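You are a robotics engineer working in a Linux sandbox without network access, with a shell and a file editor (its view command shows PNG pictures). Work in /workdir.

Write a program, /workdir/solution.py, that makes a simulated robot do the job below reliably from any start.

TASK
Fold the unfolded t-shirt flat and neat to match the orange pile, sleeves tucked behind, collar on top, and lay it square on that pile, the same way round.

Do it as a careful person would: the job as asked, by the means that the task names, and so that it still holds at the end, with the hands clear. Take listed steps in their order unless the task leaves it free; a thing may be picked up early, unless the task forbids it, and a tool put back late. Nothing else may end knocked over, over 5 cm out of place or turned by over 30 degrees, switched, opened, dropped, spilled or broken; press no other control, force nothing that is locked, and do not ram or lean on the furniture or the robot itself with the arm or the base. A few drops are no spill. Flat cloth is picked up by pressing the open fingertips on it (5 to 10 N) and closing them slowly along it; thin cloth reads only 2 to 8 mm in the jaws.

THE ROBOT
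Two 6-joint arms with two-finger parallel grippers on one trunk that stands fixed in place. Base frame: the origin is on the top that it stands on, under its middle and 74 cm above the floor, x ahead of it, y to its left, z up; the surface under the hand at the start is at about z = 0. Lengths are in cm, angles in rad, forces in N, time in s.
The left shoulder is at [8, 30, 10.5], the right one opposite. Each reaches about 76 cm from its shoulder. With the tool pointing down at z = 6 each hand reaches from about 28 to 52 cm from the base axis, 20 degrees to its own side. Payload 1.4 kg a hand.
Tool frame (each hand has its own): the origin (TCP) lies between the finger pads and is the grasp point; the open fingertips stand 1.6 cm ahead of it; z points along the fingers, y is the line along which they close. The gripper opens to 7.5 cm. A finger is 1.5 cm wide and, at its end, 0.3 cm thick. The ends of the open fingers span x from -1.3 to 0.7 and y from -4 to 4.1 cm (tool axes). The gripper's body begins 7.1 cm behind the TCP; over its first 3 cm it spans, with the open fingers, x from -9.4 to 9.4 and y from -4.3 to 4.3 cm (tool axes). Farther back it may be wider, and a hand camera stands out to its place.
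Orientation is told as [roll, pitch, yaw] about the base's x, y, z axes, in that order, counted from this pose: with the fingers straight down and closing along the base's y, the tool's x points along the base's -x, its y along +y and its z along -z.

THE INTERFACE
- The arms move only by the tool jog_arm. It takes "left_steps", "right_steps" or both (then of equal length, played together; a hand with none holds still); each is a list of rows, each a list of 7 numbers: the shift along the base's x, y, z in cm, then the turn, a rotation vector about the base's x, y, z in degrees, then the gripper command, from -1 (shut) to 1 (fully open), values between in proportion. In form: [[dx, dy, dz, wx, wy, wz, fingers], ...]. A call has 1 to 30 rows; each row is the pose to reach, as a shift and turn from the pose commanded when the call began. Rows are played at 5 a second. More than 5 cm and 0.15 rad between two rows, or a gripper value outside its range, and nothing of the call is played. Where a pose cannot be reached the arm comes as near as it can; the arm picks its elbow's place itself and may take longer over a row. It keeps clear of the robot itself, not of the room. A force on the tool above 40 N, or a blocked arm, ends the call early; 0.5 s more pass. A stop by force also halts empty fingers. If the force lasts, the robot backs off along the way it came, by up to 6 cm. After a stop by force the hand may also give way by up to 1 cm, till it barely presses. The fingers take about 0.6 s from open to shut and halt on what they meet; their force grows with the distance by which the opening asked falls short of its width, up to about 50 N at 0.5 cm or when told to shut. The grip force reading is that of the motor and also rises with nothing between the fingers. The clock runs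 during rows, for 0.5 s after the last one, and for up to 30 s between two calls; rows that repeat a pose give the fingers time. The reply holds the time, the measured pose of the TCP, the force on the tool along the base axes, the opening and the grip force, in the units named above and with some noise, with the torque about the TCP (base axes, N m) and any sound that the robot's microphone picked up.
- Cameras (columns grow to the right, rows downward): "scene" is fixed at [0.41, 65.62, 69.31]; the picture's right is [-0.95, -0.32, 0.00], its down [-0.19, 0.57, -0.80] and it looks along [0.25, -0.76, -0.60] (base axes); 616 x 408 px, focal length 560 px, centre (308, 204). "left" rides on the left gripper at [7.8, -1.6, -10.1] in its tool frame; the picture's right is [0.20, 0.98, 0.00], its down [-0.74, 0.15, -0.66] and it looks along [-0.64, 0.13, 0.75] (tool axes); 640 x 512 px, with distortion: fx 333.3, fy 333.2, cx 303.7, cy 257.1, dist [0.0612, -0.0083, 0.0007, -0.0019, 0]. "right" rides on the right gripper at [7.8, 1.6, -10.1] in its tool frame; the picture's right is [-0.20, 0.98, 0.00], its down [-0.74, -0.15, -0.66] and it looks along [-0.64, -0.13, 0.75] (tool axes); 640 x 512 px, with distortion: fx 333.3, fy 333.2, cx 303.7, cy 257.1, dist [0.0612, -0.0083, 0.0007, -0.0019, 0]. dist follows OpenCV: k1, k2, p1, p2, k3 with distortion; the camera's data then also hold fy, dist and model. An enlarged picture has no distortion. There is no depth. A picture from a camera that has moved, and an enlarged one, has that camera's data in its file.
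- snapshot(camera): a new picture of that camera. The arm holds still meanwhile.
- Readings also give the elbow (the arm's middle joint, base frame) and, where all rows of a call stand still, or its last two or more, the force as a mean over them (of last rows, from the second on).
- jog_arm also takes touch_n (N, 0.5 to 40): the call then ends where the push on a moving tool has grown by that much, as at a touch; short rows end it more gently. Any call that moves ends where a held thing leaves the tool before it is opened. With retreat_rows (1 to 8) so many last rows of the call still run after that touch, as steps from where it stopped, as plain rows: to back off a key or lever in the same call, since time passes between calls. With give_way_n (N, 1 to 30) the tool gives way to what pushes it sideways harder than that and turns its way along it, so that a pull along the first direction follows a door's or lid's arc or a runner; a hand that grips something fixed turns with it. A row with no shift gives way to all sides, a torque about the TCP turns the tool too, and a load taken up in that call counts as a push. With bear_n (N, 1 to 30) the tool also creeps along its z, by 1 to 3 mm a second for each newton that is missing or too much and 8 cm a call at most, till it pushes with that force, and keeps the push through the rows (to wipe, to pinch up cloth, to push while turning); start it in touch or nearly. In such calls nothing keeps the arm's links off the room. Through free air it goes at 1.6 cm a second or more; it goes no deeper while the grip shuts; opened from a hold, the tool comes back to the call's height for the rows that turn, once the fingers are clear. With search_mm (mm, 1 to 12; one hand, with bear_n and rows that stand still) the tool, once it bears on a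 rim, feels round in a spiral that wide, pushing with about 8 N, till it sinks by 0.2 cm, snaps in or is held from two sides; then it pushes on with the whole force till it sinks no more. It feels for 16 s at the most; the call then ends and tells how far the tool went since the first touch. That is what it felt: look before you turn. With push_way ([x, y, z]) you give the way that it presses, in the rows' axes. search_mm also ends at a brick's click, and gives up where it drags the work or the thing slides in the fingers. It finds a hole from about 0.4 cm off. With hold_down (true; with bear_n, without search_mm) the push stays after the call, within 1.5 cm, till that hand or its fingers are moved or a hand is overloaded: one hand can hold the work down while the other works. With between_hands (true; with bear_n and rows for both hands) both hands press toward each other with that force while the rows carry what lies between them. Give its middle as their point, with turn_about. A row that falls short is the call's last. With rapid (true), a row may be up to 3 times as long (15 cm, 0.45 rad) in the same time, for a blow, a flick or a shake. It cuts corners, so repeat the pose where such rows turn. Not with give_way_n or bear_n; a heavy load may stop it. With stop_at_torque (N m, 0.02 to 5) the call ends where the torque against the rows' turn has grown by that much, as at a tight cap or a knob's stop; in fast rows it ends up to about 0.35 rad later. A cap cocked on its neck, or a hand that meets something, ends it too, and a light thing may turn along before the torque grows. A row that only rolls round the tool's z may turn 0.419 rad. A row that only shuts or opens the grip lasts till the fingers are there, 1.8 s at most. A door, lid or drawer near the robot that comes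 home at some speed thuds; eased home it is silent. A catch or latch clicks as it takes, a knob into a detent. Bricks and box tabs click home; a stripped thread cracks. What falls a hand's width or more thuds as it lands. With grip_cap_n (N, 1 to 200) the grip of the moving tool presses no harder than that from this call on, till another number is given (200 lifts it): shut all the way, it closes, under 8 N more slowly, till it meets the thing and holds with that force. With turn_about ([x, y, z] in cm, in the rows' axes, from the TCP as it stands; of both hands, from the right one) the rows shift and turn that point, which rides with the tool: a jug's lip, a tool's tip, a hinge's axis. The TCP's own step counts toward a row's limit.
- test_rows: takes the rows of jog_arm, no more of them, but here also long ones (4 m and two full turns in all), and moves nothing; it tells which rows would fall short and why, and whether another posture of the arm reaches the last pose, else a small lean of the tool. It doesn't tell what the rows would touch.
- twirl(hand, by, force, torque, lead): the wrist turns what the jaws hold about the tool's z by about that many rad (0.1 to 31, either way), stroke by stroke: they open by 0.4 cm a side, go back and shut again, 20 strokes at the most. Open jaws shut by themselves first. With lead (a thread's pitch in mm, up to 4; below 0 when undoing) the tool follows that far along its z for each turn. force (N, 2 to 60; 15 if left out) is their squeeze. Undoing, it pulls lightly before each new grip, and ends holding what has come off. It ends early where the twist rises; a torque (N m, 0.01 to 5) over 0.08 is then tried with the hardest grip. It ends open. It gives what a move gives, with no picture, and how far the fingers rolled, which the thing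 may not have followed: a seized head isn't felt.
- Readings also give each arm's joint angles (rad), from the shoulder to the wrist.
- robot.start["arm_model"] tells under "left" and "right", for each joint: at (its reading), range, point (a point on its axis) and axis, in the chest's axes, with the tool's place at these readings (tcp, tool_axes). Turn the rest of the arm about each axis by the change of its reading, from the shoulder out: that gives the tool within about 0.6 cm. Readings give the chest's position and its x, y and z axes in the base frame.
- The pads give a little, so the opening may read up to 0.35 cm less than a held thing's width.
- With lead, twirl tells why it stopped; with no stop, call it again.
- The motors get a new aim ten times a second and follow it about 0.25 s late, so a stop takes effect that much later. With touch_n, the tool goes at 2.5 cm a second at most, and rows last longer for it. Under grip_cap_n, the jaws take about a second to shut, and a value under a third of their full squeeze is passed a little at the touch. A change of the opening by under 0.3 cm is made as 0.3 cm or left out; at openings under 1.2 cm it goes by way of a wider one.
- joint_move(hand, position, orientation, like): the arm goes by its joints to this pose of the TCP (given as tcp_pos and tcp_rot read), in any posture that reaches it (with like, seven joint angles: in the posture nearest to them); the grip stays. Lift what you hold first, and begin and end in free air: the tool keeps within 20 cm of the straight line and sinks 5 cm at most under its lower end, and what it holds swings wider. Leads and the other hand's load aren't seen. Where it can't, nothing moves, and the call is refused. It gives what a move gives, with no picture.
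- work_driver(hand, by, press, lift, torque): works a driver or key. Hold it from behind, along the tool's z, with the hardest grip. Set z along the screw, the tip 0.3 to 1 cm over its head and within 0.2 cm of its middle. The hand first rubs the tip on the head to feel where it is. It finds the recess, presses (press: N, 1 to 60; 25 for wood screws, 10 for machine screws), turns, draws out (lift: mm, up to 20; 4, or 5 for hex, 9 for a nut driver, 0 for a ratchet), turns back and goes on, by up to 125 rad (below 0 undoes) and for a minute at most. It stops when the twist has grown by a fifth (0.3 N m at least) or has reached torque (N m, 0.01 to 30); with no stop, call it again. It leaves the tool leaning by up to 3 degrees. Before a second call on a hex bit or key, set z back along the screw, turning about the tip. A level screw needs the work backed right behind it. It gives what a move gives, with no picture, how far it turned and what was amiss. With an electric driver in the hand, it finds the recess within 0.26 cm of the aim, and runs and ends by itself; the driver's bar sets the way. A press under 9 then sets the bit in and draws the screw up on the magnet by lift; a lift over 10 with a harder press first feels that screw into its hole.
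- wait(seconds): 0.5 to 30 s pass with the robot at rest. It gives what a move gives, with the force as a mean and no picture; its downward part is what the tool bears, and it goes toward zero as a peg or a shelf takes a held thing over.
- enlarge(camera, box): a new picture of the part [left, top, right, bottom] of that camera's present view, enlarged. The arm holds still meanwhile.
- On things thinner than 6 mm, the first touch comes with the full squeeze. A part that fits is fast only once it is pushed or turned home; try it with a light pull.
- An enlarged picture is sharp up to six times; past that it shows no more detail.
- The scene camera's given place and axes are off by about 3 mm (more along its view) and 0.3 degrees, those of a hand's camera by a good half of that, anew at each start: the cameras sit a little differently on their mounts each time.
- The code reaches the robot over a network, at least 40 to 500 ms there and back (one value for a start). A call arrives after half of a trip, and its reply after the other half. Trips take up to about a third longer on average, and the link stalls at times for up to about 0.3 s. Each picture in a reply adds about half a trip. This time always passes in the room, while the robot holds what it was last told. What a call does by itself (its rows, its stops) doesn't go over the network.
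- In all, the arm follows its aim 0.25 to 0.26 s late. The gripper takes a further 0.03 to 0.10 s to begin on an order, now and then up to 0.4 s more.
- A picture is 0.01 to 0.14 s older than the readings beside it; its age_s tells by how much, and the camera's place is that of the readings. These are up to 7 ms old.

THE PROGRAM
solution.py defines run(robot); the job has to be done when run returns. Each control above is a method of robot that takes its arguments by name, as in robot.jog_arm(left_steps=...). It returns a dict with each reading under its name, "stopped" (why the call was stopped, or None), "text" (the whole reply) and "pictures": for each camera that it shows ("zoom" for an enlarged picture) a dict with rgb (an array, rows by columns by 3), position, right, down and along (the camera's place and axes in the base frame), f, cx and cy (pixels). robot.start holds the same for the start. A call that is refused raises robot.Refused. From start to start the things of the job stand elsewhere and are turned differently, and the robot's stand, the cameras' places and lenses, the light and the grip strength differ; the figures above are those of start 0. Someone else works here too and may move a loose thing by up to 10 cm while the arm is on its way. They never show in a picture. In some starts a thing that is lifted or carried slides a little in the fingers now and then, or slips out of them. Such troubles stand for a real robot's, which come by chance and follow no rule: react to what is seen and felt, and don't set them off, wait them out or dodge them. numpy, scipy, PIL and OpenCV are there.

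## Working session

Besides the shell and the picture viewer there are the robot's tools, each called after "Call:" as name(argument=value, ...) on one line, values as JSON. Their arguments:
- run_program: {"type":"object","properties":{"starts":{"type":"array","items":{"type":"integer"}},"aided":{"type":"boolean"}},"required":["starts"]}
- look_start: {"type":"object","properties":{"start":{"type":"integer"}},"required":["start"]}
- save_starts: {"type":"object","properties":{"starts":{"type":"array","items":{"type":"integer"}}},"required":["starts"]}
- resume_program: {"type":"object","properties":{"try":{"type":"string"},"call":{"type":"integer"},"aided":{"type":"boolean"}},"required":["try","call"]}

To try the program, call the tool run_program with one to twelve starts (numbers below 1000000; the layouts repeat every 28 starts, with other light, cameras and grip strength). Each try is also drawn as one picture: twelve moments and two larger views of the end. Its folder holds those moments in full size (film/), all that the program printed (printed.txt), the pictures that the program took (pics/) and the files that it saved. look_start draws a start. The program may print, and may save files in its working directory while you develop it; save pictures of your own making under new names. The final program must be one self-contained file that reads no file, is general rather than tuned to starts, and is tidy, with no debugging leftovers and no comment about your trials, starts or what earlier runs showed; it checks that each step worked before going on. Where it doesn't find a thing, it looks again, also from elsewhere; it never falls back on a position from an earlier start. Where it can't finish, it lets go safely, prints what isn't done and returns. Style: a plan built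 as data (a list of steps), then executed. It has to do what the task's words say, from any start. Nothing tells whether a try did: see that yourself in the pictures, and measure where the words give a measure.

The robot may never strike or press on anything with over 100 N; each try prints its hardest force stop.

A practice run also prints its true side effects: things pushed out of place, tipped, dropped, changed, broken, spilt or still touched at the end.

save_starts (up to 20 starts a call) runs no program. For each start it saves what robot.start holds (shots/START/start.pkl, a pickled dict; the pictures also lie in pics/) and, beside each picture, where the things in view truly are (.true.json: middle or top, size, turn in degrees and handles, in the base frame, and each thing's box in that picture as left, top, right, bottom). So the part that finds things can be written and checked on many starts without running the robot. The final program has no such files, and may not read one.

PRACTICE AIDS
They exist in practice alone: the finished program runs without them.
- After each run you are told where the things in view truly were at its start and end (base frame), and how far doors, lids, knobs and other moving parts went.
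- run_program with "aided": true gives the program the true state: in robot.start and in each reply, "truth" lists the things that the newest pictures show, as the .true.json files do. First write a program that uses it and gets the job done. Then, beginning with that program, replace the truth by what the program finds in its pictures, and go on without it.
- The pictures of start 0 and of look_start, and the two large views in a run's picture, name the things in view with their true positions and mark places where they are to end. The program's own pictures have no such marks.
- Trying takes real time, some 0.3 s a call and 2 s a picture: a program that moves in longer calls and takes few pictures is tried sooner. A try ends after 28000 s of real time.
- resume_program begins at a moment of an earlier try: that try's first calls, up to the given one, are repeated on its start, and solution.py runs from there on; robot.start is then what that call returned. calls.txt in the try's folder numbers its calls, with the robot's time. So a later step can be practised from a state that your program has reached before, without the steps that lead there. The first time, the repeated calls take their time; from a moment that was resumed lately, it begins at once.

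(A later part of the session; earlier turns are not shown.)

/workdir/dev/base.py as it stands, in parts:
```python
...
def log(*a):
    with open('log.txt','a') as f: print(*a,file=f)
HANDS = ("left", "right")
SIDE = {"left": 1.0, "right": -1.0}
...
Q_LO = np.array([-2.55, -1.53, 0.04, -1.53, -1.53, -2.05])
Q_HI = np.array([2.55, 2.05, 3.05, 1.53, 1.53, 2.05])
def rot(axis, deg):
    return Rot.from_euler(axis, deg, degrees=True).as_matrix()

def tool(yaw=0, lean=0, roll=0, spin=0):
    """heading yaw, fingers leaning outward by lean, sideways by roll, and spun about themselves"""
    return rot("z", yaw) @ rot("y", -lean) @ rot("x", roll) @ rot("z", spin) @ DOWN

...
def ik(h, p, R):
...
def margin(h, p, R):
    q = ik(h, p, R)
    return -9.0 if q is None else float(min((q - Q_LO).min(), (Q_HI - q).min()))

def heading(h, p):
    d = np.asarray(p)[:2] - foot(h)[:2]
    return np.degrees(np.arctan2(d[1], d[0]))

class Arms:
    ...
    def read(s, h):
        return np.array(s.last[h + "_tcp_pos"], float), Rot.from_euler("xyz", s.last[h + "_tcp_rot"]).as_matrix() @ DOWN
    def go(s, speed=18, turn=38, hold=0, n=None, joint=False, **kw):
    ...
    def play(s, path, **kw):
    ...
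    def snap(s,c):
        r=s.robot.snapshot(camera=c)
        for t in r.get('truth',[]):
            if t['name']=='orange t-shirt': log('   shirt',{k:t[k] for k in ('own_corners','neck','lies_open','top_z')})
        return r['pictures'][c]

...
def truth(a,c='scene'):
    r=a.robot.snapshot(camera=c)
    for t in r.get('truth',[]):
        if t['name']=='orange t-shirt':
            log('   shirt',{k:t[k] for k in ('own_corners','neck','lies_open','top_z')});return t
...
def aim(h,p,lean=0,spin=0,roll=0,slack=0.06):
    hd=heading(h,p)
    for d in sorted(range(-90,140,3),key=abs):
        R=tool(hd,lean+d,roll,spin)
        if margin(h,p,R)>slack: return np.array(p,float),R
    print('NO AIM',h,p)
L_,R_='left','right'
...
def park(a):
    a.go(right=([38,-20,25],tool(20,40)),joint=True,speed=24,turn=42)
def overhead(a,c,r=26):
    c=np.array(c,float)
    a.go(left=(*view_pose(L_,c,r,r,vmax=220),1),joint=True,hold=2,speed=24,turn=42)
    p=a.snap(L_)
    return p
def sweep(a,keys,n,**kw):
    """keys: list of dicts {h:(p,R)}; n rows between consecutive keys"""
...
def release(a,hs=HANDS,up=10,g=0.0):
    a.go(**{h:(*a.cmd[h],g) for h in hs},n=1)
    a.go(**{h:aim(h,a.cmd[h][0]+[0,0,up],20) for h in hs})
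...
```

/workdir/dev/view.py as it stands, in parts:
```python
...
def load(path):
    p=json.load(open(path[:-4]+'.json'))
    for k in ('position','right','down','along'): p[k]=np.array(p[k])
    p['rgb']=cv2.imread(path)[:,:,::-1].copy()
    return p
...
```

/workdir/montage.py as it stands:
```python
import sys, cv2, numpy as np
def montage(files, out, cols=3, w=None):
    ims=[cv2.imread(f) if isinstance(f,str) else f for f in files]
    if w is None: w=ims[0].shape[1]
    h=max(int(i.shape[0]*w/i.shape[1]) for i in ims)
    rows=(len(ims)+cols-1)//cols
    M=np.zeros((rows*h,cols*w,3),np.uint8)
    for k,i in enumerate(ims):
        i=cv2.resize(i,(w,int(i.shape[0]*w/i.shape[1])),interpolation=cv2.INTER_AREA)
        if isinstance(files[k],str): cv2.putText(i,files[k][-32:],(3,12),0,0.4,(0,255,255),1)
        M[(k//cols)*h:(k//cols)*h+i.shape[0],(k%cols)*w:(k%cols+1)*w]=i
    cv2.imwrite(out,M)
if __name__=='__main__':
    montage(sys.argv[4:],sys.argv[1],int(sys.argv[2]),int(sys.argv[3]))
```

View /tmp/m.png

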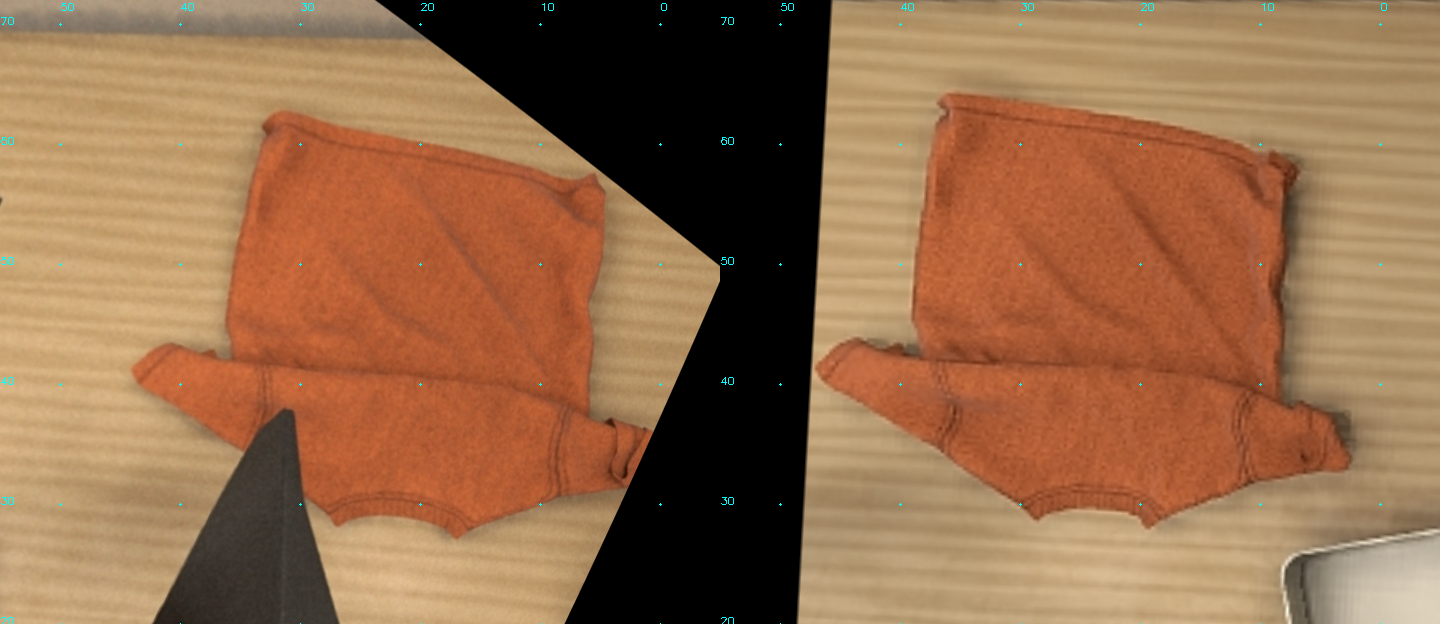

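```bash
cd /workdir && cat >> dev/base.py <<'E'
def level(h,p,close,slack=0.08,tilt0=0,prefer=0):
    """fingers closing along the horizontal direction `close` (deg), tilted about it as little as possible"""
    hd=heading(h,p);best=None
    for yaw in (close-90,close+90):
        off=(yaw-hd+180)%360-180
        for t in range(-60,61,2):
            for r in (0,-4,4,-8,8,-14,14,-20,20,-28,28):
                c=abs(t-tilt0*np.cos(np.radians(off)))+3*abs(r)+abs(off-prefer)*.1
                if best and c>=best[0]: continue
                R=tool(yaw,t,r)
                if margin(h,p,R)>slack: best=(c,R,yaw,t,r)
    if best is None: print('NO LEVEL',h,p)
    log('level',h,np.round(p,1),best[2:])
    return best[1]
def pinch(a,h,p,close,gap=3.0,force=6,up=8,z=0,prefer=0):
    g=gap/3.75-1
    R=level(h,np.r_[p[:2],z+up-3],close,prefer=prefer)
    tip=R[:,2]*1.6
    top=np.r_[p[:2],z+up]-tip
    R1=R if margin(h,top,R)>0.02 else level(h,top,close,prefer=prefer)
    a.go(**{h:(top,R1,g)},joint=True,speed=24,turn=42)
    a.go(**{h:(np.r_[p[:2],z+1.2]-tip,R,g)},speed=12)
    P=a.cmd[h][0]
    a.play({h:[(P,R,g)]*5+[(P,R,-1)]*1},bear_n=force,push_way=[0,0,-1])
    a.cmd[h]=(a.read(h)[0],R)
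def tilt(h,p,R,axis,want,slack=0.05):
    """R turned about the horizontal `axis` direction (deg) by the feasible angle nearest to want"""
    u=np.array([np.cos(np.radians(axis)),np.sin(np.radians(axis)),0])
    for d in sorted(range(-120,120,3),key=abs):
        R1=Rot.from_rotvec(u*(want+d),degrees=True).as_matrix()@R
        if margin(h,p,R1)>slack: return np.array(p,float),R1
    print('NO TILT',h,p)
    return aim(h,p,40)
E
cat dev/base.py > solution.py; cat >> solution.py <<'E'
def run(robot):
    a=Arms(robot)
    pinch(a,L_,[33.8,33],-5,gap=3,prefer=-90)
    pinch(a,R_,[32,14.8],-5,gap=3)
    R0={h:a.cmd[h][1] for h in HANDS}
    def two(c,z,half,lean,ang=-6):
        u=np.array([-np.sin(np.radians(ang)),np.cos(np.radians(ang))])
        return {h:tilt(h,np.r_[np.array(c)+u*half*SIDE[h],z],R0[h],ang-90,lean) for h in HANDS}
    truth(a)
    a.go(**two((40,24),20,9.2,30))
    a.go(**two((50,23),45,9.2,75),hold=3)
    truth(a)
    a.go(**two((62,22),42,9.2,75),hold=3)
    truth(a)
    sweep(a,[two((62-36*t,22+4*t),42-39*t,9.2,75-75*t) for t in (.25,.5,.75,1)],[5]*4)
    truth(a)
    release(a)
    park(a)
    overhead(a,(46,24))
    truth(a)
E
```

```text
(no output)
```

Call:
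resume_program(try="runs/015_start27", call=91, aided=true)

```text
start 27: the program crashed; ended at 153 s after 13 calls; force stops 0; side effects: class tee is still touched; picture: runs/016_start27/film.png
truly, at the start (base frame, cm): orange t-shirt middle [20.2, -8.1, 3.9], its own corners (two of the hem, then the upper outer ends) [[21.4, -2.8, 0.5], [22.0, -9.3, 0.6], [23.6, -16.1, 0.5], [15.0, -2.1, 0.5]], the middle of its top edge [21.6, -13.5, 4.5], 17% lying open; red napkin middle [43.3, -31.1, 2.0], its own corners [[35.5, -36.4, 2.3], [51.3, -37.0, 0.7], [51.2, -24.7, 0.5], [35.8, -24.8, 1.0]], 24% lying open; napkin tub middle [43.3, -24.5, 3.0], turned -90.0 degrees; green napkin middle [43.4, -17.8, 2.0], its own corners [[36.3, -26.6, 0.6], [50.9, -25.8, 0.6], [51.2, -12.2, 0.7], [35.4, -12.8, 0.5]], 27% lying open; laundry tub middle [20.6, -8.0, 3.5], turned -81.0 degrees
truly, at the end (base frame, cm): orange t-shirt middle [61.8, 16.7, 21.2], its own corners (two of the hem, then the upper outer ends) [[58.8, 23.9, 0.2], [64.6, 15.9, 4.6], [64.7, 11.2, 27.1], [61.1, 13.9, 9.7]], the middle of its top edge [59.7, 11.0, 34.9], 11% lying open
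NO TILT right [61.03833814 12.85039856 42.        ]
Traceback (most recent call last):
  File "solution.py", line 249, in run
    sweep(a,[two((62-36*t,22+4*t),42-39*t,9.2,75-75*t) for t in (.25,.5,.75,1)],[5]*4)
    ~~~~~^^^^^^^^^^^^^^^^^^^^^^^^^^^^^^^^^^^^^^^^^^^^^^^^^^^^^^^^^^^^^^^^^^^^^^^^^^^^^
  File "solution.py", line 196, in sweep
    return a.play(path,**kw)
           ~~~~~~^^^^^^^^^^^
  File "solution.py", line 92, in play
    s.last = s.robot.jog_arm(**args, **kw)
             ~~~~~~~~~~~~~~~^^^^^^^^^^^^^^
Refused: row 1 steps farther than a row can; nothing moved
```

```bash
cd /workdir && cat runs/016_start27/log.txt runs/016_start27/printed.txt | cut -c1-220 | head -40; python3 montage.py /tmp/m.png 3 620 $(ls runs/016_start27/pics/*.png | tail -3)
```

```text
level left [33.8 33.   5. ] (-95, 0, 0)
t=129.8 real 3.5/6.6 left cmd [33.8 33.   9.6] at [33.61, 32.84, 9.65] F [0.1, 0.6, 0.4] gap 2.99 0.0
t=131.0 real 0.9/1.2 left cmd [33.8 33.   2.8] at [33.62, 32.88, 2.87] F [0.1, -0.2, 2.0] gap 2.99 0.2
t=137.5 real 21.7/6.5 left cmd [33.8 33.   2.8] at [33.6, 32.92, 1.29] F [1.1, -1.2, 7.2] gap 0.0 1.5
level right [32.  14.8  5. ] (85, 16, 0)
level right [32.  14.4  9.5] (85, 20, 0)
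t=140.5 real 10.8/3.0 right cmd [32.  14.4  9.5] at [32.13, 14.37, 9.55] F [-3.7, -6.9, -2.9] gap 2.95 0.0
t=141.7 real 4.1/1.2 right cmd [32.  14.4  2.7] at [32.08, 14.31, 2.78] F [2.6, 3.0, 1.7] gap 2.95 0.1
t=143.6 real 7.5/1.9 right cmd [32.  14.4  2.7] at [32.31, 14.4, 2.45] F [2.4, 4.4, 6.4] gap 0.29 49.8
   shirt {'own_corners': [[63.9, 36.6, 1.1], [59.0, 7.0, 1.1], [33.4, 5.3, 1.5], [41.4, 46.0, 0.1]], 'neck': [30.3, 23.4, 0.2], 'lies_open': 0.69, 'top_z': 3.6}
t=145.7 real 8.4/2.1 left cmd [41.  33.1 20. ] at [41.01, 33.2, 19.66] F [0.1, -0.5, -2.2] gap 0.0 0.1
t=145.7 real 8.4/2.1 right cmd [39.  14.9 20. ] at [38.71, 14.68, 19.17] F [0.7, 1.0, 0.0] gap 0.29 49.6
t=148.4 real 11.8/2.7 left cmd [51.  32.1 45. ] at [50.89, 32.1, 44.7] F [-2.1, 0.9, -1.7] gap 0.0 0.0
t=148.4 real 11.8/2.7 right cmd [49.  13.9 45. ] at [48.8, 13.84, 44.38] F [-3.7, -6.5, -3.6] gap 0.25 50.1
   shirt {'own_corners': [[56.5, 25.5, 0.2], [54.6, 12.8, 6.5], [47.4, 9.9, 32.2], [50.9, 15.0, 10.0]], 'neck': [48.2, 12.4, 35.5], 'lies_open': 0.11, 'top_z': 43.7}
t=152.5 real 20.3/4.1 left cmd [63.  31.1 42. ] at [62.94, 31.12, 41.58] F [-3.6, 0.8, -2.6] gap 0.0 0.0
t=152.5 real 20.3/4.1 right cmd [61.  12.9 42. ] at [60.89, 12.72, 41.19] F [-5.0, -3.6, -2.9] gap 0.25 50.4
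   shirt {'own_corners': [[58.7, 23.9, 0.2], [64.3, 16.0, 4.6], [64.6, 11.2, 27.1], [60.8, 13.9, 9.7]], 'neck': [59.6, 11.0, 34.9], 'lies_open': 0.11, 'top_z': 41.7}
NO TILT right [61.03833814 12.85039856 42.        ]
Traceback (most recent call last):
  File "solution.py", line 249, in run
    sweep(a,[two((62-36*t,22+4*t),42-39*t,9.2,75-75*t) for t in (.25,.5,.75,1)],[5]*4)
    ~~~~~^^^^^^^^^^^^^^^^^^^^^^^^^^^^^^^^^^^^^^^^^^^^^^^^^^^^^^^^^^^^^^^^^^^^^^^^^^^^^
  File "solution.py", line 196, in sweep
    return a.play(path,**kw)
           ~~~~~~^^^^^^^^^^^
  File "solution.py", line 92, in play
    s.last = s.robot.jog_arm(**args, **kw)
             ~~~~~~~~~~~~~~~^^^^^^^^^^^^^^
Refused: row 1 steps farther than a row can; nothing moved
```

View /tmp/m.png

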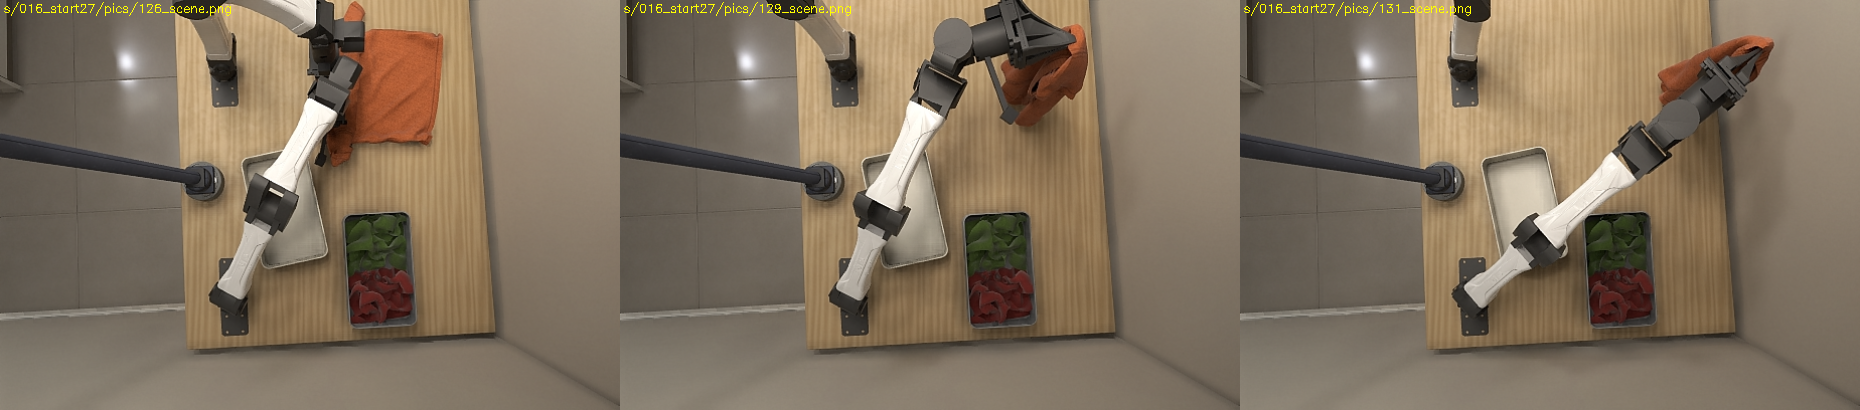

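```bash
cd /workdir && cat >> dev/base.py <<'E'
def fit(h,p,R,slack=0.05):
    """nearest reachable orientation"""
    hd=np.radians(heading(h,p));u=np.array([np.sin(hd),-np.cos(hd),0])
    for d in sorted(range(-90,130,2),key=abs):
        R1=Rot.from_rotvec(u*d,degrees=True).as_matrix()@R
        q=ik(h,p,R1)
        if q is None: continue
        ex=q[5]-np.clip(q[5],Q_LO[5]+slack+.03,Q_HI[5]-slack-.03)
        R1=R1@rot('z',np.degrees(ex))
        if margin(h,p,R1)>slack: return np.array(p,float),R1
    print('NO FIT',h,p)
def pinch(a,h,p,close,gap=3.0,force=6,up=8,z=0,prefer=0,rows=1,pics=False,**kw):
    g=gap/3.75-1
    R=level(h,np.r_[p[:2],z+up-3],close,prefer=prefer)
    tip=R[:,2]*1.6
    top=np.r_[p[:2],z+up]-tip
    a.go(**{h:(*fit(h,top,R),g)},joint=True,speed=24,turn=42)
    a.go(**{h:(np.r_[p[:2],z+.6]-tip,R,g)},speed=12)
    P=a.cmd[h][0]
    if pics: a.snap(h)
    a.play({h:[(P,R,g)]*5+[(P,R,g+(-1-g)*(i+1)/rows) for i in range(rows)]},bear_n=force,push_way=[0,0,-1],**kw)
    a.cmd[h]=(a.read(h)[0],R)
    if pics: a.snap(h)
E
cat dev/base.py > solution.py; cat >> solution.py <<'E'
def run(robot):
    a=Arms(robot)
    for p,close,gap,force,rows in (([33.8,33],-5,3,6,1),([33.8,33],-5,3,6,4),([34.8,32.5],-5,3,6,1),([50,25],90,3,6,1),([54,18],90,2,6,1),([48,36],85,3,6,1),([58,30],90,5,6,1)):
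        log('PINCH',p,close,gap,force,rows)
        pinch(a,L_,p,close,gap=gap,force=force,rows=rows,pics=True,prefer=-90 if close<45 else 0,up=6)
        P,R=a.cmd[L_]
        a.go(left=fit(L_,P+[0,0,4],R));a.snap(L_)
        a.go(left=(P+[0,0,.8],R))
        a.go(left=(P+[0,0,.8],R,gap/3.75-1),n=1)
        a.go(left=fit(L_,P+[0,0,6],R))
    truth(a)
E
```

```text
(no output)
```

Call:
resume_program(try="runs/015_start27", call=91, aided=true)

```text
start 27: the program ran to its end; ended at 215 s after 71 calls; force stops 0; side effects: none; picture: runs/017_start27/film.png
truly, at the start (base frame, cm): orange t-shirt middle [20.2, -8.1, 3.9], its own corners (two of the hem, then the upper outer ends) [[21.4, -2.8, 0.5], [22.0, -9.3, 0.6], [23.6, -16.1, 0.5], [15.0, -2.1, 0.5]], the middle of its top edge [21.6, -13.5, 4.5], 17% lying open; red napkin middle [43.3, -31.1, 2.0], its own corners [[35.5, -36.4, 2.3], [51.3, -37.0, 0.7], [51.2, -24.7, 0.5], [35.8, -24.8, 1.0]], 24% lying open; napkin tub middle [43.3, -24.5, 3.0], turned -90.0 degrees; green napkin middle [43.4, -17.8, 2.0], its own corners [[36.3, -26.6, 0.6], [50.9, -25.8, 0.6], [51.2, -12.2, 0.7], [35.4, -12.8, 0.5]], 27% lying open; laundry tub middle [20.6, -8.0, 3.5], turned -81.0 degrees
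truly, at the end (base frame, cm): orange t-shirt middle [44.4, 23.4, 0.7], its own corners (two of the hem, then the upper outer ends) [[66.0, 33.3, 0.2], [60.1, 8.8, 1.8], [33.4, 5.9, 1.5], [38.2, 47.0, 0.1]], the middle of its top edge [29.7, 24.8, 0.2], 69% lying open; green napkin middle [43.4, -17.8, 2.0], its own corners [[36.3, -26.6, 0.6], [50.9, -25.8, 0.6], [51.2, -12.2, 0.7], [35.4, -12.8, 0.5]], 27% lying open; napkin tub middle [43.3, -24.5, 3.0], turned -90.0 degrees; red napkin middle [43.3, -31.1, 2.0], its own corners [[35.5, -36.4, 2.3], [51.3, -37.0, 0.7], [51.2, -24.7, 0.5], [35.8, -24.8, 1.0]], 24% lying open; laundry tub middle [20.6, -8.0, 3.5], turned -81.0 degrees
UNREACH left [58.6  30.27  2.28] None
UNREACH left [58.6  30.27  2.28] None
```

```bash
cd /workdir && cat runs/017_start27/log.txt | cut -c1-160 | awk '/PINCH|level/{n=0;print;next}{n++; if(n==3||n==4)print}'; python3 - <<'E'
import cv2,glob,numpy as np
F=sorted(glob.glob('/workdir/runs/017_start27/pics/*_left.png'))[-21:]
I=[cv2.imread(f)[60:300,170:430] for f in F]
cv2.imwrite('/tmp/m.png',np.hstack([np.vstack(I[i:i+3]) for i in range(0,21,3)]))
E
```

```text
PINCH [33.8, 33] -5 3 6 1
level left [33.8 33.   3. ] (-95, 0, 0)
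   shirt {'own_corners': [[63.9, 36.6, 1.1], [59.0, 7.0, 1.1], [33.7, 5.4, 1.5], [41.4, 46.0, 0.1]], 'neck': [30.4, 23.3, 0.2], 'lies_open': 0.69, 'top_z': 3.6}
t=137.7 real 25.3/6.7 left cmd [33.8 33.   2.2] at [33.9, 33.0, 1.24] F [0.0, -0.9, 7.5] gap 0.32 9.2
PINCH [33.8, 33] -5 3 6 4
level left [33.8 33.   3. ] (-95, 0, 0)
   shirt {'own_corners': [[63.9, 36.6, 1.1], [59.0, 7.0, 1.1], [33.4, 5.2, 1.4], [39.2, 46.2, 0.1]], 'neck': [30.1, 24.5, 0.2], 'lies_open': 0.7, 'top_z': 3.6}
t=146.8 real 12.1/3.4 left cmd [33.8 33.   2.2] at [33.85, 33.13, 1.26] F [-2.6, -0.5, 6.6] gap 0.32 46.8
PINCH [34.8, 32.5] -5 3 6 1
level left [34.8 32.5  3. ] (-95, 0, 0)
   shirt {'own_corners': [[63.9, 36.6, 1.1], [59.0, 7.0, 1.1], [33.1, 5.5, 1.6], [38.3, 46.5, 0.1]], 'neck': [29.7, 24.7, 0.2], 'lies_open': 0.72, 'top_z': 3.4}
t=159.4 real 26.0/6.6 left cmd [34.8 32.5  2.2] at [34.08, 32.47, 1.38] F [0.3, -2.0, 7.5] gap 0.04 0.4
PINCH [50, 25] 90 3 6 1
level left [50 25  3] (0, 0, 0)
   shirt {'own_corners': [[63.9, 36.6, 1.1], [59.0, 7.0, 1.1], [33.1, 5.5, 1.6], [38.3, 46.5, 0.1]], 'neck': [29.8, 24.7, 0.2], 'lies_open': 0.72, 'top_z': 3.4}
t=174.2 real 22.3/6.7 left cmd [50.  25.   2.2] at [50.22, 24.85, 1.84] F [1.2, -0.2, 7.3] gap 0.4 10.4
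PINCH [54, 18] 90 2 6 1
level left [54 18  3] (0, 8, 0)
   shirt {'own_corners': [[64.5, 34.7, 1.2], [59.5, 8.2, 1.1], [33.2, 5.8, 1.5], [38.3, 46.5, 0.1]], 'neck': [29.7, 24.7, 0.2], 'lies_open': 0.69, 'top_z': 3.3}
t=187.2 real 19.9/6.6 left cmd [53.8 18.   2.2] at [53.75, 17.96, 1.76] F [-0.6, 0.0, 7.9] gap 0.22 9.2
PINCH [48, 36] 85 3 6 1
level left [48 36  3] (-5, 0, 0)
   shirt {'own_corners': [[64.6, 34.9, 1.1], [59.9, 8.8, 1.8], [33.3, 5.8, 1.5], [38.3, 46.5, 0.1]], 'neck': [29.7, 24.7, 0.2], 'lies_open': 0.69, 'top_z': 3.2}
t=200.7 real 27.1/6.6 left cmd [48.  36.   2.2] at [47.44, 35.77, 1.75] F [-0.8, -0.8, 8.0] gap 0.4 16.2
PINCH [58, 30] 90 5 6 1
level left [58 30  3] (0, 14, 0)
   shirt {'own_corners': [[65.6, 35.0, 0.9], [59.9, 8.8, 1.8], [33.3, 5.9, 1.5], [38.2, 47.0, 0.1]], 'neck': [29.7, 24.8, 0.2], 'lies_open': 0.7, 'top_z': 3.3}
t=210.7 real 13.2/3.5 left cmd [57.6 30.   2.2] at [58.6, 30.27, 1.48] F [-7.6, -0.5, 7.9] gap 0.4 49.8
```

View /tmp/m.png

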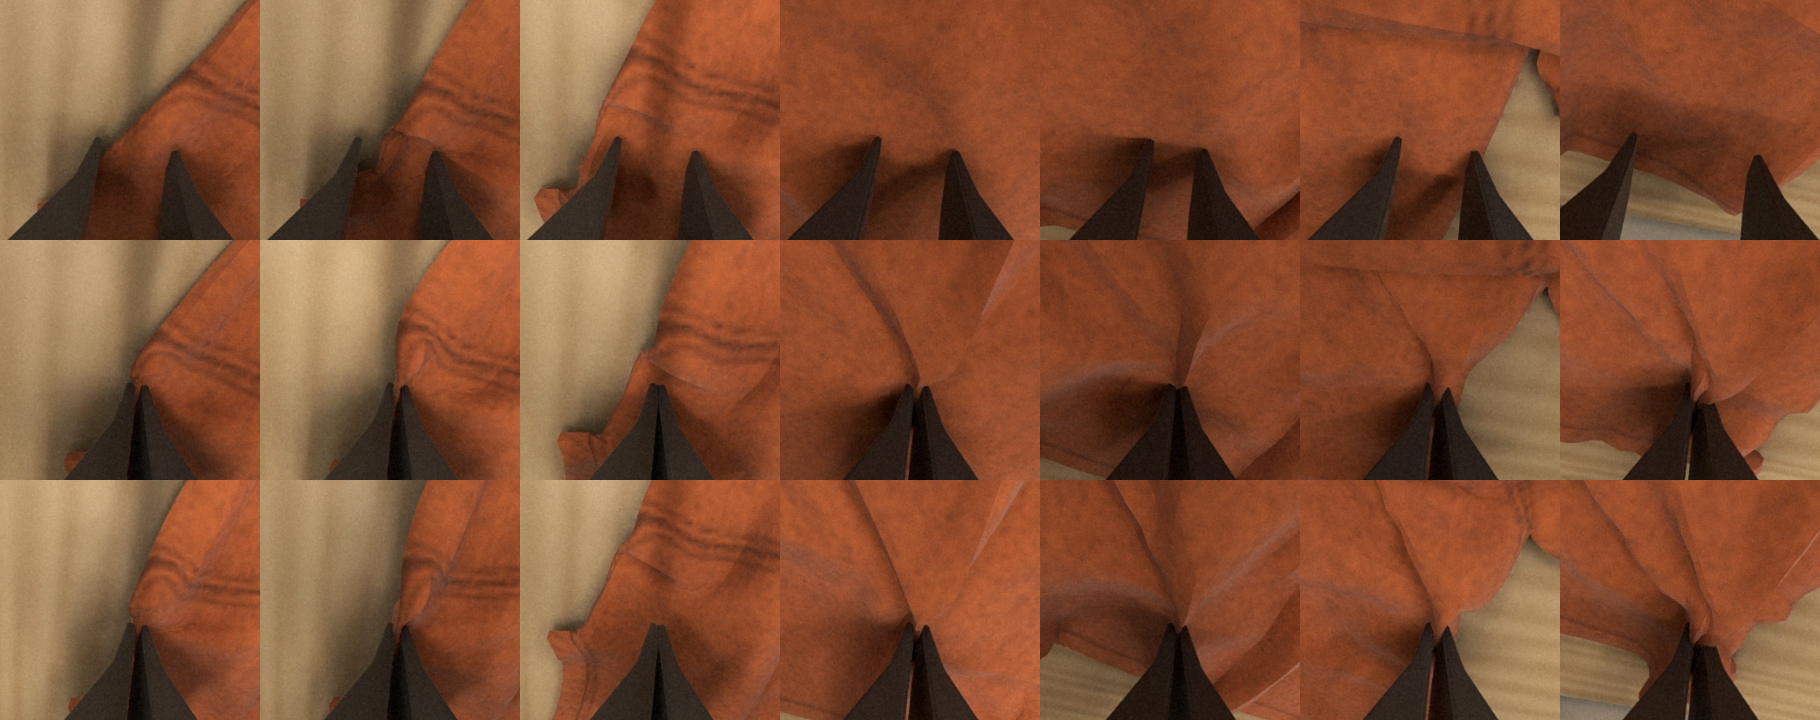

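```bash
cd /workdir && cat >> dev/base.py <<'E'
def grab(a,h,p,close,gap=3.5,rows=3,**kw):
    for i in range(3):
        pinch(a,h,p,close,gap=gap+i*.7,rows=rows,**kw)
        if a.last[h+'_finger_gap']>.12: return True
        print('pinch miss',h,p)
        a.go(**{h:fit(h,a.cmd[h][0]+[0,0,3],a.cmd[h][1])})
def turned(R,axis,deg):
    return Rot.from_rotvec(np.array([np.cos(np.radians(axis)),np.sin(np.radians(axis)),0])*deg,degrees=True).as_matrix()@R
def sweep(a,keys,speed=15,turn=36,hold=0,**kw):
    path={h:[] for h in keys[0]};cur={h:a.cmd[h] for h in path}
    for k in keys:
        W={h:Rot.from_matrix(k[h][1]@cur[h][1].T).as_rotvec() for h in path}
        m=int(np.ceil(max(max(np.linalg.norm(k[h][0]-cur[h][0])/speed,np.degrees(np.linalg.norm(W[h]))/turn) for h in path)*5+1e-6))
        for h in path:
            p0,R0=cur[h]
            for t in np.arange(1,m+1)/m: path[h].append((p0+t*(k[h][0]-p0),Rot.from_rotvec(W[h]*t).as_matrix()@R0,a.grip[h]))
            cur[h]=k[h][:2]
    for h in path: path[h]+=path[h][-1:]*hold
    return a.play(path,**kw)
def release(a,hs=HANDS,up=8,g=-0.4):
    a.go(**{h:(*a.cmd[h],g) for h in hs},n=1)
    a.go(**{h:fit(h,a.cmd[h][0]+[0,0,up],a.cmd[h][1]) for h in hs})
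E
cat dev/base.py > solution.py; cat >> solution.py <<'E'
def run(robot):
    a=Arms(robot)
    grab(a,L_,[33.8,33],-5,gap=3.2,prefer=-90)
    grab(a,R_,[32,14.8],-5,gap=3.2)
    def two(c,z,half,lean,ang=-6):
        u=np.array([-np.sin(np.radians(ang)),np.cos(np.radians(ang))])
        return {h:aim(h,np.r_[np.array(c)+u*half*SIDE[h],z],lean,{L_:-95,R_:40}[h]) for h in HANDS}
    truth(a)
    sweep(a,[two((40,24),20,9.2,30),two((50,23),45,9.2,75)],hold=3)
    truth(a)
    sweep(a,[two((64,22),42,9.2,75)],hold=3)
    truth(a)
    sweep(a,[two((64-38*t,22+4*t),42-39*t,9.2,75-65*t) for t in (.25,.5,.75,1)])
    truth(a)
    release(a)
    park(a)
    overhead(a,(46,24))
    truth(a)
E
```

```text
(no output)
```

Call:
resume_program(try="runs/015_start27", call=91, aided=true)

```text
start 27: the program crashed; ended at 155 s after 9 calls; force stops 0; side effects: class tee is still touched; picture: runs/018_start27/film.png
truly, at the start (base frame, cm): orange t-shirt middle [20.2, -8.1, 3.9], its own corners (two of the hem, then the upper outer ends) [[21.4, -2.8, 0.5], [22.0, -9.3, 0.6], [23.6, -16.1, 0.5], [15.0, -2.1, 0.5]], the middle of its top edge [21.6, -13.5, 4.5], 17% lying open; red napkin middle [43.3, -31.1, 2.0], its own corners [[35.5, -36.4, 2.3], [51.3, -37.0, 0.7], [51.2, -24.7, 0.5], [35.8, -24.8, 1.0]], 24% lying open; napkin tub middle [43.3, -24.5, 3.0], turned -90.0 degrees; green napkin middle [43.4, -17.8, 2.0], its own corners [[36.3, -26.6, 0.6], [50.9, -25.8, 0.6], [51.2, -12.2, 0.7], [35.4, -12.8, 0.5]], 27% lying open; laundry tub middle [20.6, -8.0, 3.5], turned -81.0 degrees
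truly, at the end (base frame, cm): orange t-shirt middle [51.0, 25.2, 27.7], its own corners (two of the hem, then the upper outer ends) [[54.2, 32.0, 6.8], [51.2, 15.0, 5.4], [50.6, 11.3, 29.3], [46.3, 36.3, 33.4]], the middle of its top edge [47.6, 24.6, 42.6], 13% lying open
NO AIM right [63.03833814 12.85039856 42.        ]
Traceback (most recent call last):
  File "solution.py", line 290, in run
    sweep(a,[two((64,22),42,9.2,75)],hold=3)
    ~~~~~^^^^^^^^^^^^^^^^^^^^^^^^^^^^^^^^^^^
  File "solution.py", line 269, in sweep
    W={h:Rot.from_matrix(k[h][1]@cur[h][1].T).as_rotvec() for h in path}
                         ~~~~^^^
TypeError: 'NoneType' object is not subscriptable
```

```bash
cd /workdir && tail -1 runs/018_start27/calls.txt; grep -v level runs/018_start27/log.txt | cut -c1-170 | tail -12; cat dev/base.py > solution.py; cat >> solution.py <<'E'
def run(robot):
    a=Arms(robot)
    def two(c,z,half,lean,ang=-6):
        u=np.array([-np.sin(np.radians(ang)),np.cos(np.radians(ang))])
        return {h:aim(h,np.r_[np.array(c)+u*half*SIDE[h],z],lean,{L_:-95,R_:40}[h]) for h in HANDS}
    truth(a);a.snap(L_);a.snap(R_)
    sweep(a,[two((61,20),39,9.2,75)],hold=3)
    truth(a)
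    sweep(a,[two((61-36*t,20+6*t),39-36*t,9.2,75-65*t) for t in (.25,.5,.75,1)])
    truth(a)
    release(a)
    park(a)
    overhead(a,(46,24))
    truth(a)
E
```

```text
100 155.3 s snapshot
t=130.3 real 3.9/7.1 left cmd [33.8 33.   9.6] at [33.61, 32.84, 9.64] F [0.6, 0.7, 1.3] gap 3.2 0.0
t=131.7 real 1.9/1.4 left cmd [33.8 33.   2.2] at [33.65, 32.85, 2.39] F [0.4, 0.0, 1.6] gap 3.2 0.2
t=139.1 real 26.0/7.4 left cmd [33.8 33.   2.2] at [33.81, 33.04, 1.24] F [0.8, -0.9, 7.2] gap 0.29 11.4
t=141.8 real 11.3/2.7 right cmd [32.  14.4  9.5] at [32.09, 14.34, 9.68] F [3.7, 4.9, 1.5] gap 3.17 0.0
t=143.2 real 5.0/1.4 right cmd [32.  14.4  2.1] at [31.95, 14.37, 2.45] F [3.8, 6.3, 7.3] gap 3.17 0.1
t=150.7 real 28.2/7.5 right cmd [32.  14.4  2.1] at [32.32, 14.38, 2.35] F [1.6, 3.3, 9.3] gap 0.4 14.4
   shirt {'own_corners': [[63.9, 36.6, 1.1], [59.0, 7.0, 1.1], [33.2, 5.7, 1.6], [40.4, 46.4, 0.1]], 'neck': [31.0, 24.4, 0.4], 'lies_open': 0.69, 'top_z': 3.4}
t=155.2 real 17.2/4.5 left cmd [51.  32.1 45. ] at [50.69, 32.07, 44.35] F [0.3, 0.0, 0.1] gap 0.29 10.6
t=155.2 real 17.2/4.5 right cmd [49.  13.9 45. ] at [48.69, 13.93, 44.07] F [0.9, 1.2, 0.9] gap 0.36 12.3
   shirt {'own_corners': [[54.3, 32.0, 6.8], [51.3, 15.0, 5.4], [50.6, 11.3, 29.3], [46.4, 36.3, 33.4]], 'neck': [47.6, 24.6, 42.5], 'lies_open': 0.13, 'top_z': 46.5}
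```

Call:
resume_program(try="runs/018_start27", call=100, aided=true)

```text
start 27: the program ran to its end; ended at 174 s after 13 calls; force stops 0; side effects: none; picture: runs/019_start27/film.png
truly, at the start (base frame, cm): orange t-shirt middle [20.2, -8.1, 3.9], its own corners (two of the hem, then the upper outer ends) [[21.4, -2.8, 0.5], [22.0, -9.3, 0.6], [23.6, -16.1, 0.5], [15.0, -2.1, 0.5]], the middle of its top edge [21.6, -13.5, 4.5], 17% lying open; red napkin middle [43.3, -31.1, 2.0], its own corners [[35.5, -36.4, 2.3], [51.3, -37.0, 0.7], [51.2, -24.7, 0.5], [35.8, -24.8, 1.0]], 24% lying open; napkin tub middle [43.3, -24.5, 3.0], turned -90.0 degrees; green napkin middle [43.4, -17.8, 2.0], its own corners [[36.3, -26.6, 0.6], [50.9, -25.8, 0.6], [51.2, -12.2, 0.7], [35.4, -12.8, 0.5]], 27% lying open; laundry tub middle [20.6, -8.0, 3.5], turned -81.0 degrees
truly, at the end (base frame, cm): orange t-shirt middle [44.1, 24.1, 1.0], its own corners (two of the hem, then the upper outer ends) [[66.2, 29.0, 1.1], [62.8, 11.5, 1.3], [33.7, 12.1, 0.1], [35.5, 35.2, 0.1]], the middle of its top edge [25.3, 25.9, 0.2], 68% lying open; green napkin middle [43.4, -17.8, 2.0], its own corners [[36.3, -26.6, 0.6], [50.9, -25.8, 0.6], [51.2, -12.2, 0.7], [35.4, -12.8, 0.5]], 27% lying open; napkin tub middle [43.3, -24.5, 3.0], turned -90.0 degrees; red napkin middle [43.3, -31.1, 2.0], its own corners [[35.5, -36.4, 2.3], [51.3, -37.0, 0.7], [51.2, -24.7, 0.5], [35.8, -24.8, 1.0]], 24% lying open; laundry tub middle [20.6, -8.0, 3.5], turned -81.0 degrees
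   >> 162.0 ['left hand out of reach, approached as far as the arm can: row 18 (row 18: the arm would meet the other arm; short by 1.5 cm and 0.035 rad)', 'right hand out of reach, approached as far as the arm can: row 18 (row 18: the arm would meet the other arm; short by 0.8 cm and 0.017 rad)']
```

```bash
cd /workdir && cat runs/019_start27/log.txt | cut -c1-170; python3 montage.py /tmp/m.png 3 620 $(ls runs/019_start27/pics/*.png | tail -7 | sed '4d')
```

```text
   shirt {'own_corners': [[54.2, 31.9, 6.8], [51.1, 15.0, 5.4], [50.7, 11.3, 29.4], [46.3, 36.3, 33.5]], 'neck': [47.6, 24.6, 42.5], 'lies_open': 0.13, 'top_z': 46.5}
   shirt {'own_corners': [[54.4, 31.7, 6.8], [51.0, 14.9, 5.4], [50.7, 11.2, 29.3], [46.3, 36.0, 33.4]], 'neck': [47.6, 24.6, 42.6], 'lies_open': 0.13, 'top_z': 46.5}
   shirt {'own_corners': [[54.9, 31.1, 6.9], [51.0, 14.8, 5.4], [50.6, 11.2, 29.4], [46.4, 35.7, 33.3]], 'neck': [47.6, 24.6, 42.5], 'lies_open': 0.13, 'top_z': 46.5}
t=157.8 real 7.4/2.5 left cmd [62.  29.1 39. ] at [62.0, 29.2, 39.1] F [-2.4, 0.6, -2.5] gap 0.29 10.8
t=157.8 real 7.4/2.5 right cmd [60.  10.9 39. ] at [60.17, 10.79, 39.12] F [2.5, 2.4, 1.9] gap 0.36 12.9
   shirt {'own_corners': [[65.6, 27.3, 1.6], [63.2, 10.5, 0.5], [62.3, 7.7, 24.4], [57.9, 33.0, 28.1]], 'neck': [59.1, 21.3, 37.5], 'lies_open': 0.13, 'top_z': 41.2}
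t=162.0 real 16.0/4.2 left cmd [26.  35.1  3. ] at [30.73, 34.26, 7.93] F [1.7, -1.6, 0.7] gap 0.29 11.2
t=162.0 real 16.0/4.2 right cmd [24.  16.9  3. ] at [28.44, 16.13, 7.65] F [-1.9, -4.6, -1.6] gap 0.36 12.3
   shirt {'own_corners': [[66.3, 29.0, 1.1], [62.8, 11.6, 1.3], [33.7, 12.1, 0.1], [35.5, 35.1, 0.1]], 'neck': [28.2, 25.6, 6.8], 'lies_open': 0.62, 'top_z': 8.4}
t=163.1 real 4.0/1.1 left cmd [30.7 34.3  7.9] at [30.7, 34.22, 7.94] F [1.0, -0.6, 1.2] gap 2.27 0.1
t=163.1 real 4.0/1.1 right cmd [28.4 16.1  7.6] at [28.35, 16.16, 7.57] F [-1.9, -1.7, -0.6] gap 2.23 0.0
t=164.2 real 2.2/1.1 left cmd [30.7 34.3 15.9] at [30.63, 34.25, 16.01] F [-1.8, 0.4, -2.7] gap 2.27 0.1
t=164.2 real 2.2/1.1 right cmd [28.4 16.1 15.6] at [28.4, 15.95, 15.55] F [-2.7, -7.2, -3.1] gap 2.23 0.0
t=167.0 real 1.3/2.8 right cmd [ 38. -20.  25.] at [37.8, -20.13, 24.77] F [2.9, 0.7, 2.9] gap 2.23 0.1
t=173.6 real 3.0/6.6 left cmd [34.3 33.  37.3] at [34.28, 33.17, 37.38] F [-0.4, -0.5, -2.0] gap 7.34 0.0
   shirt {'own_corners': [[66.2, 29.0, 1.1], [62.8, 11.5, 1.3], [33.7, 12.1, 0.1], [35.5, 35.2, 0.1]], 'neck': [25.3, 25.9, 0.2], 'lies_open': 0.68, 'top_z': 3.5}
   shirt {'own_corners': [[66.2, 29.0, 1.1], [62.8, 11.5, 1.3], [33.7, 12.1, 0.1], [35.5, 35.2, 0.1]], 'neck': [25.3, 25.9, 0.2], 'lies_open': 0.68, 'top_z': 3.5}
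```

View /tmp/m.png

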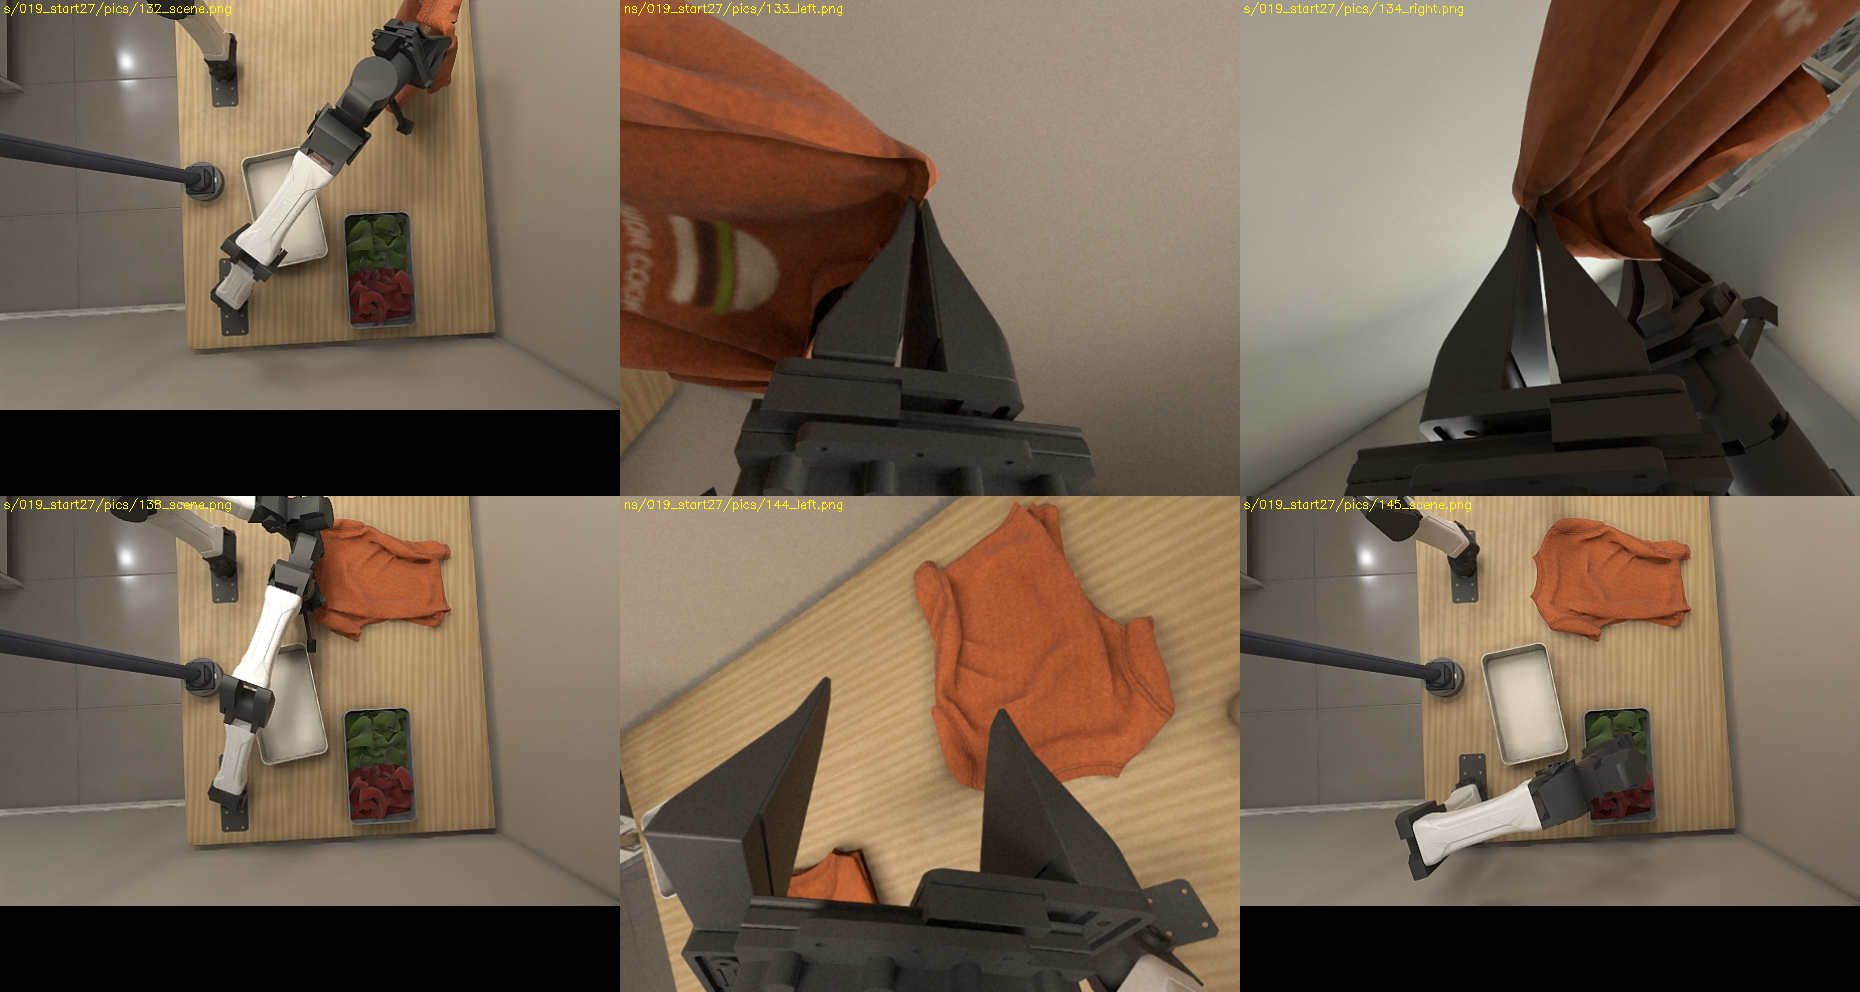

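```bash
cd /workdir && cat > dev/layouts.py <<'E'
import json,glob,numpy as np,cv2,pickle
def things(s):
    T={}
    for f in sorted(glob.glob(f'/workdir/shots/{s}/pics/*.true.json')):
        for t in json.load(open(f))['things']:
            if 'size' in t: T[t['name']+str(round(t['centre'][2]))]=t
    return T
def rect(t):
    a=np.radians(t['yaw']);u=np.array([np.cos(a),np.sin(a)]);v=np.array([-u[1],u[0]])
    return np.array([np.array(t['centre'][:2])+i*u*t['size'][0]/2+j*v*t['size'][1]/2 for i,j in ((1,1),(1,-1),(-1,-1),(-1,1))])
if __name__=='__main__':
    S=5;ims={o:np.full((85*S,150*S,3),255,np.uint8) for o in (0,10,20)}
    px=lambda P:np.int32(np.c_[(100-P[:,1])*S,(75-P[:,0])*S])
    for s in range(28):
        T=things(s)
        o=10 if s in (1,7,9,17,26) else 20 if s in (2,5,13,15,16,18,24) else 0
        for k,t in T.items():
            cv2.polylines(ims[o],[px(rect(t))],True,(0,120,255) if 'folded' in k else (90,90,90),1)
        print(s,o,[(k[:7],t['centre'][:2],t['yaw']) for k,t in T.items() if 'laundry' in k or k.endswith('shirt3')])
    for o,im in ims.items():
        for y in (30,-30):
            for r in (22,60): cv2.circle(im,tuple(map(int,px(np.array([[6,y]]))[0])),r*S,(0,160,0),1)
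        for x in range(0,71,10):
            for y in range(-40,101,10): cv2.circle(im,tuple(map(int,px(np.array([[x,y]]))[0])),1,(255,0,0),-1)
            cv2.putText(im,str(x),(0,(75-x)*S),0,.35,(255,0,0))
        for y in range(-40,101,10): cv2.putText(im,str(y),((100-y)*S,10),0,.35,(255,0,0))
    cv2.imwrite('/tmp/m.png',np.vstack([np.hstack([ims[0],ims[10]]),np.hstack([ims[20],ims[20]*0])]))
E
python3 dev/layouts.py
```

```text
0 0 [('laundry', [20.7, 0.0], -95.0)]
1 10 [('laundry', [21.6, -11.1], -102.0)]
2 20 [('laundry', [21.7, -25.0], -96.0)]
3 0 [('laundry', [19.2, -3.1], -110.0)]
4 0 [('laundry', [21.4, -3.5], -104.0)]
5 20 [('folded ', [26.3, 40.1], -86.0), ('laundry', [21.8, -21.4], -89.0)]
6 0 [('laundry', [20.8, -3.4], -76.0)]
7 10 [('laundry', [23.6, -17.1], -96.0), ('folded ', [21.9, 50.7], -72.0)]
8 0 [('laundry', [19.7, -0.9], -81.0)]
9 10 [('laundry', [20.9, -12.5], -95.0)]
10 0 [('laundry', [19.2, -2.2], -75.0)]
11 0 [('laundry', [19.0, -4.7], -85.0)]
12 0 [('laundry', [20.5, -4.1], -103.0)]
13 20 [('laundry', [21.3, -26.9], -88.0)]
14 0 [('laundry', [20.4, -7.5], -78.0)]
15 20 [('laundry', [22.3, -26.7], -86.0)]
16 20 [('folded ', [26.0, 42.2], -93.0), ('laundry', [23.3, -19.5], -84.0)]
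17 10 [('laundry', [22.9, -13.1], -97.0), ('folded ', [21.8, 50.8], -64.0)]
18 20 [('folded ', [27.1, 41.3], -90.0), ('laundry', [22.4, -25.1], -82.0)]
19 0 [('laundry', [21.7, -3.1], -98.0)]
20 0 [('laundry', [19.8, -4.3], -107.0)]
21 0 [('laundry', [20.4, -6.2], -94.0)]
22 0 [('laundry', [19.4, -4.5], -105.0)]
23 0 [('laundry', [21.2, -0.9], -77.0)]
24 20 [('laundry', [21.5, -25.2], -84.0), ('folded ', [19.0, 53.4], -91.0)]
25 0 [('laundry', [21.2, -7.8], -77.0)]
26 10 [('laundry', [22.5, -18.1], -87.0)]
27 0 [('laundry', [20.6, -8.0], -81.0)]
```

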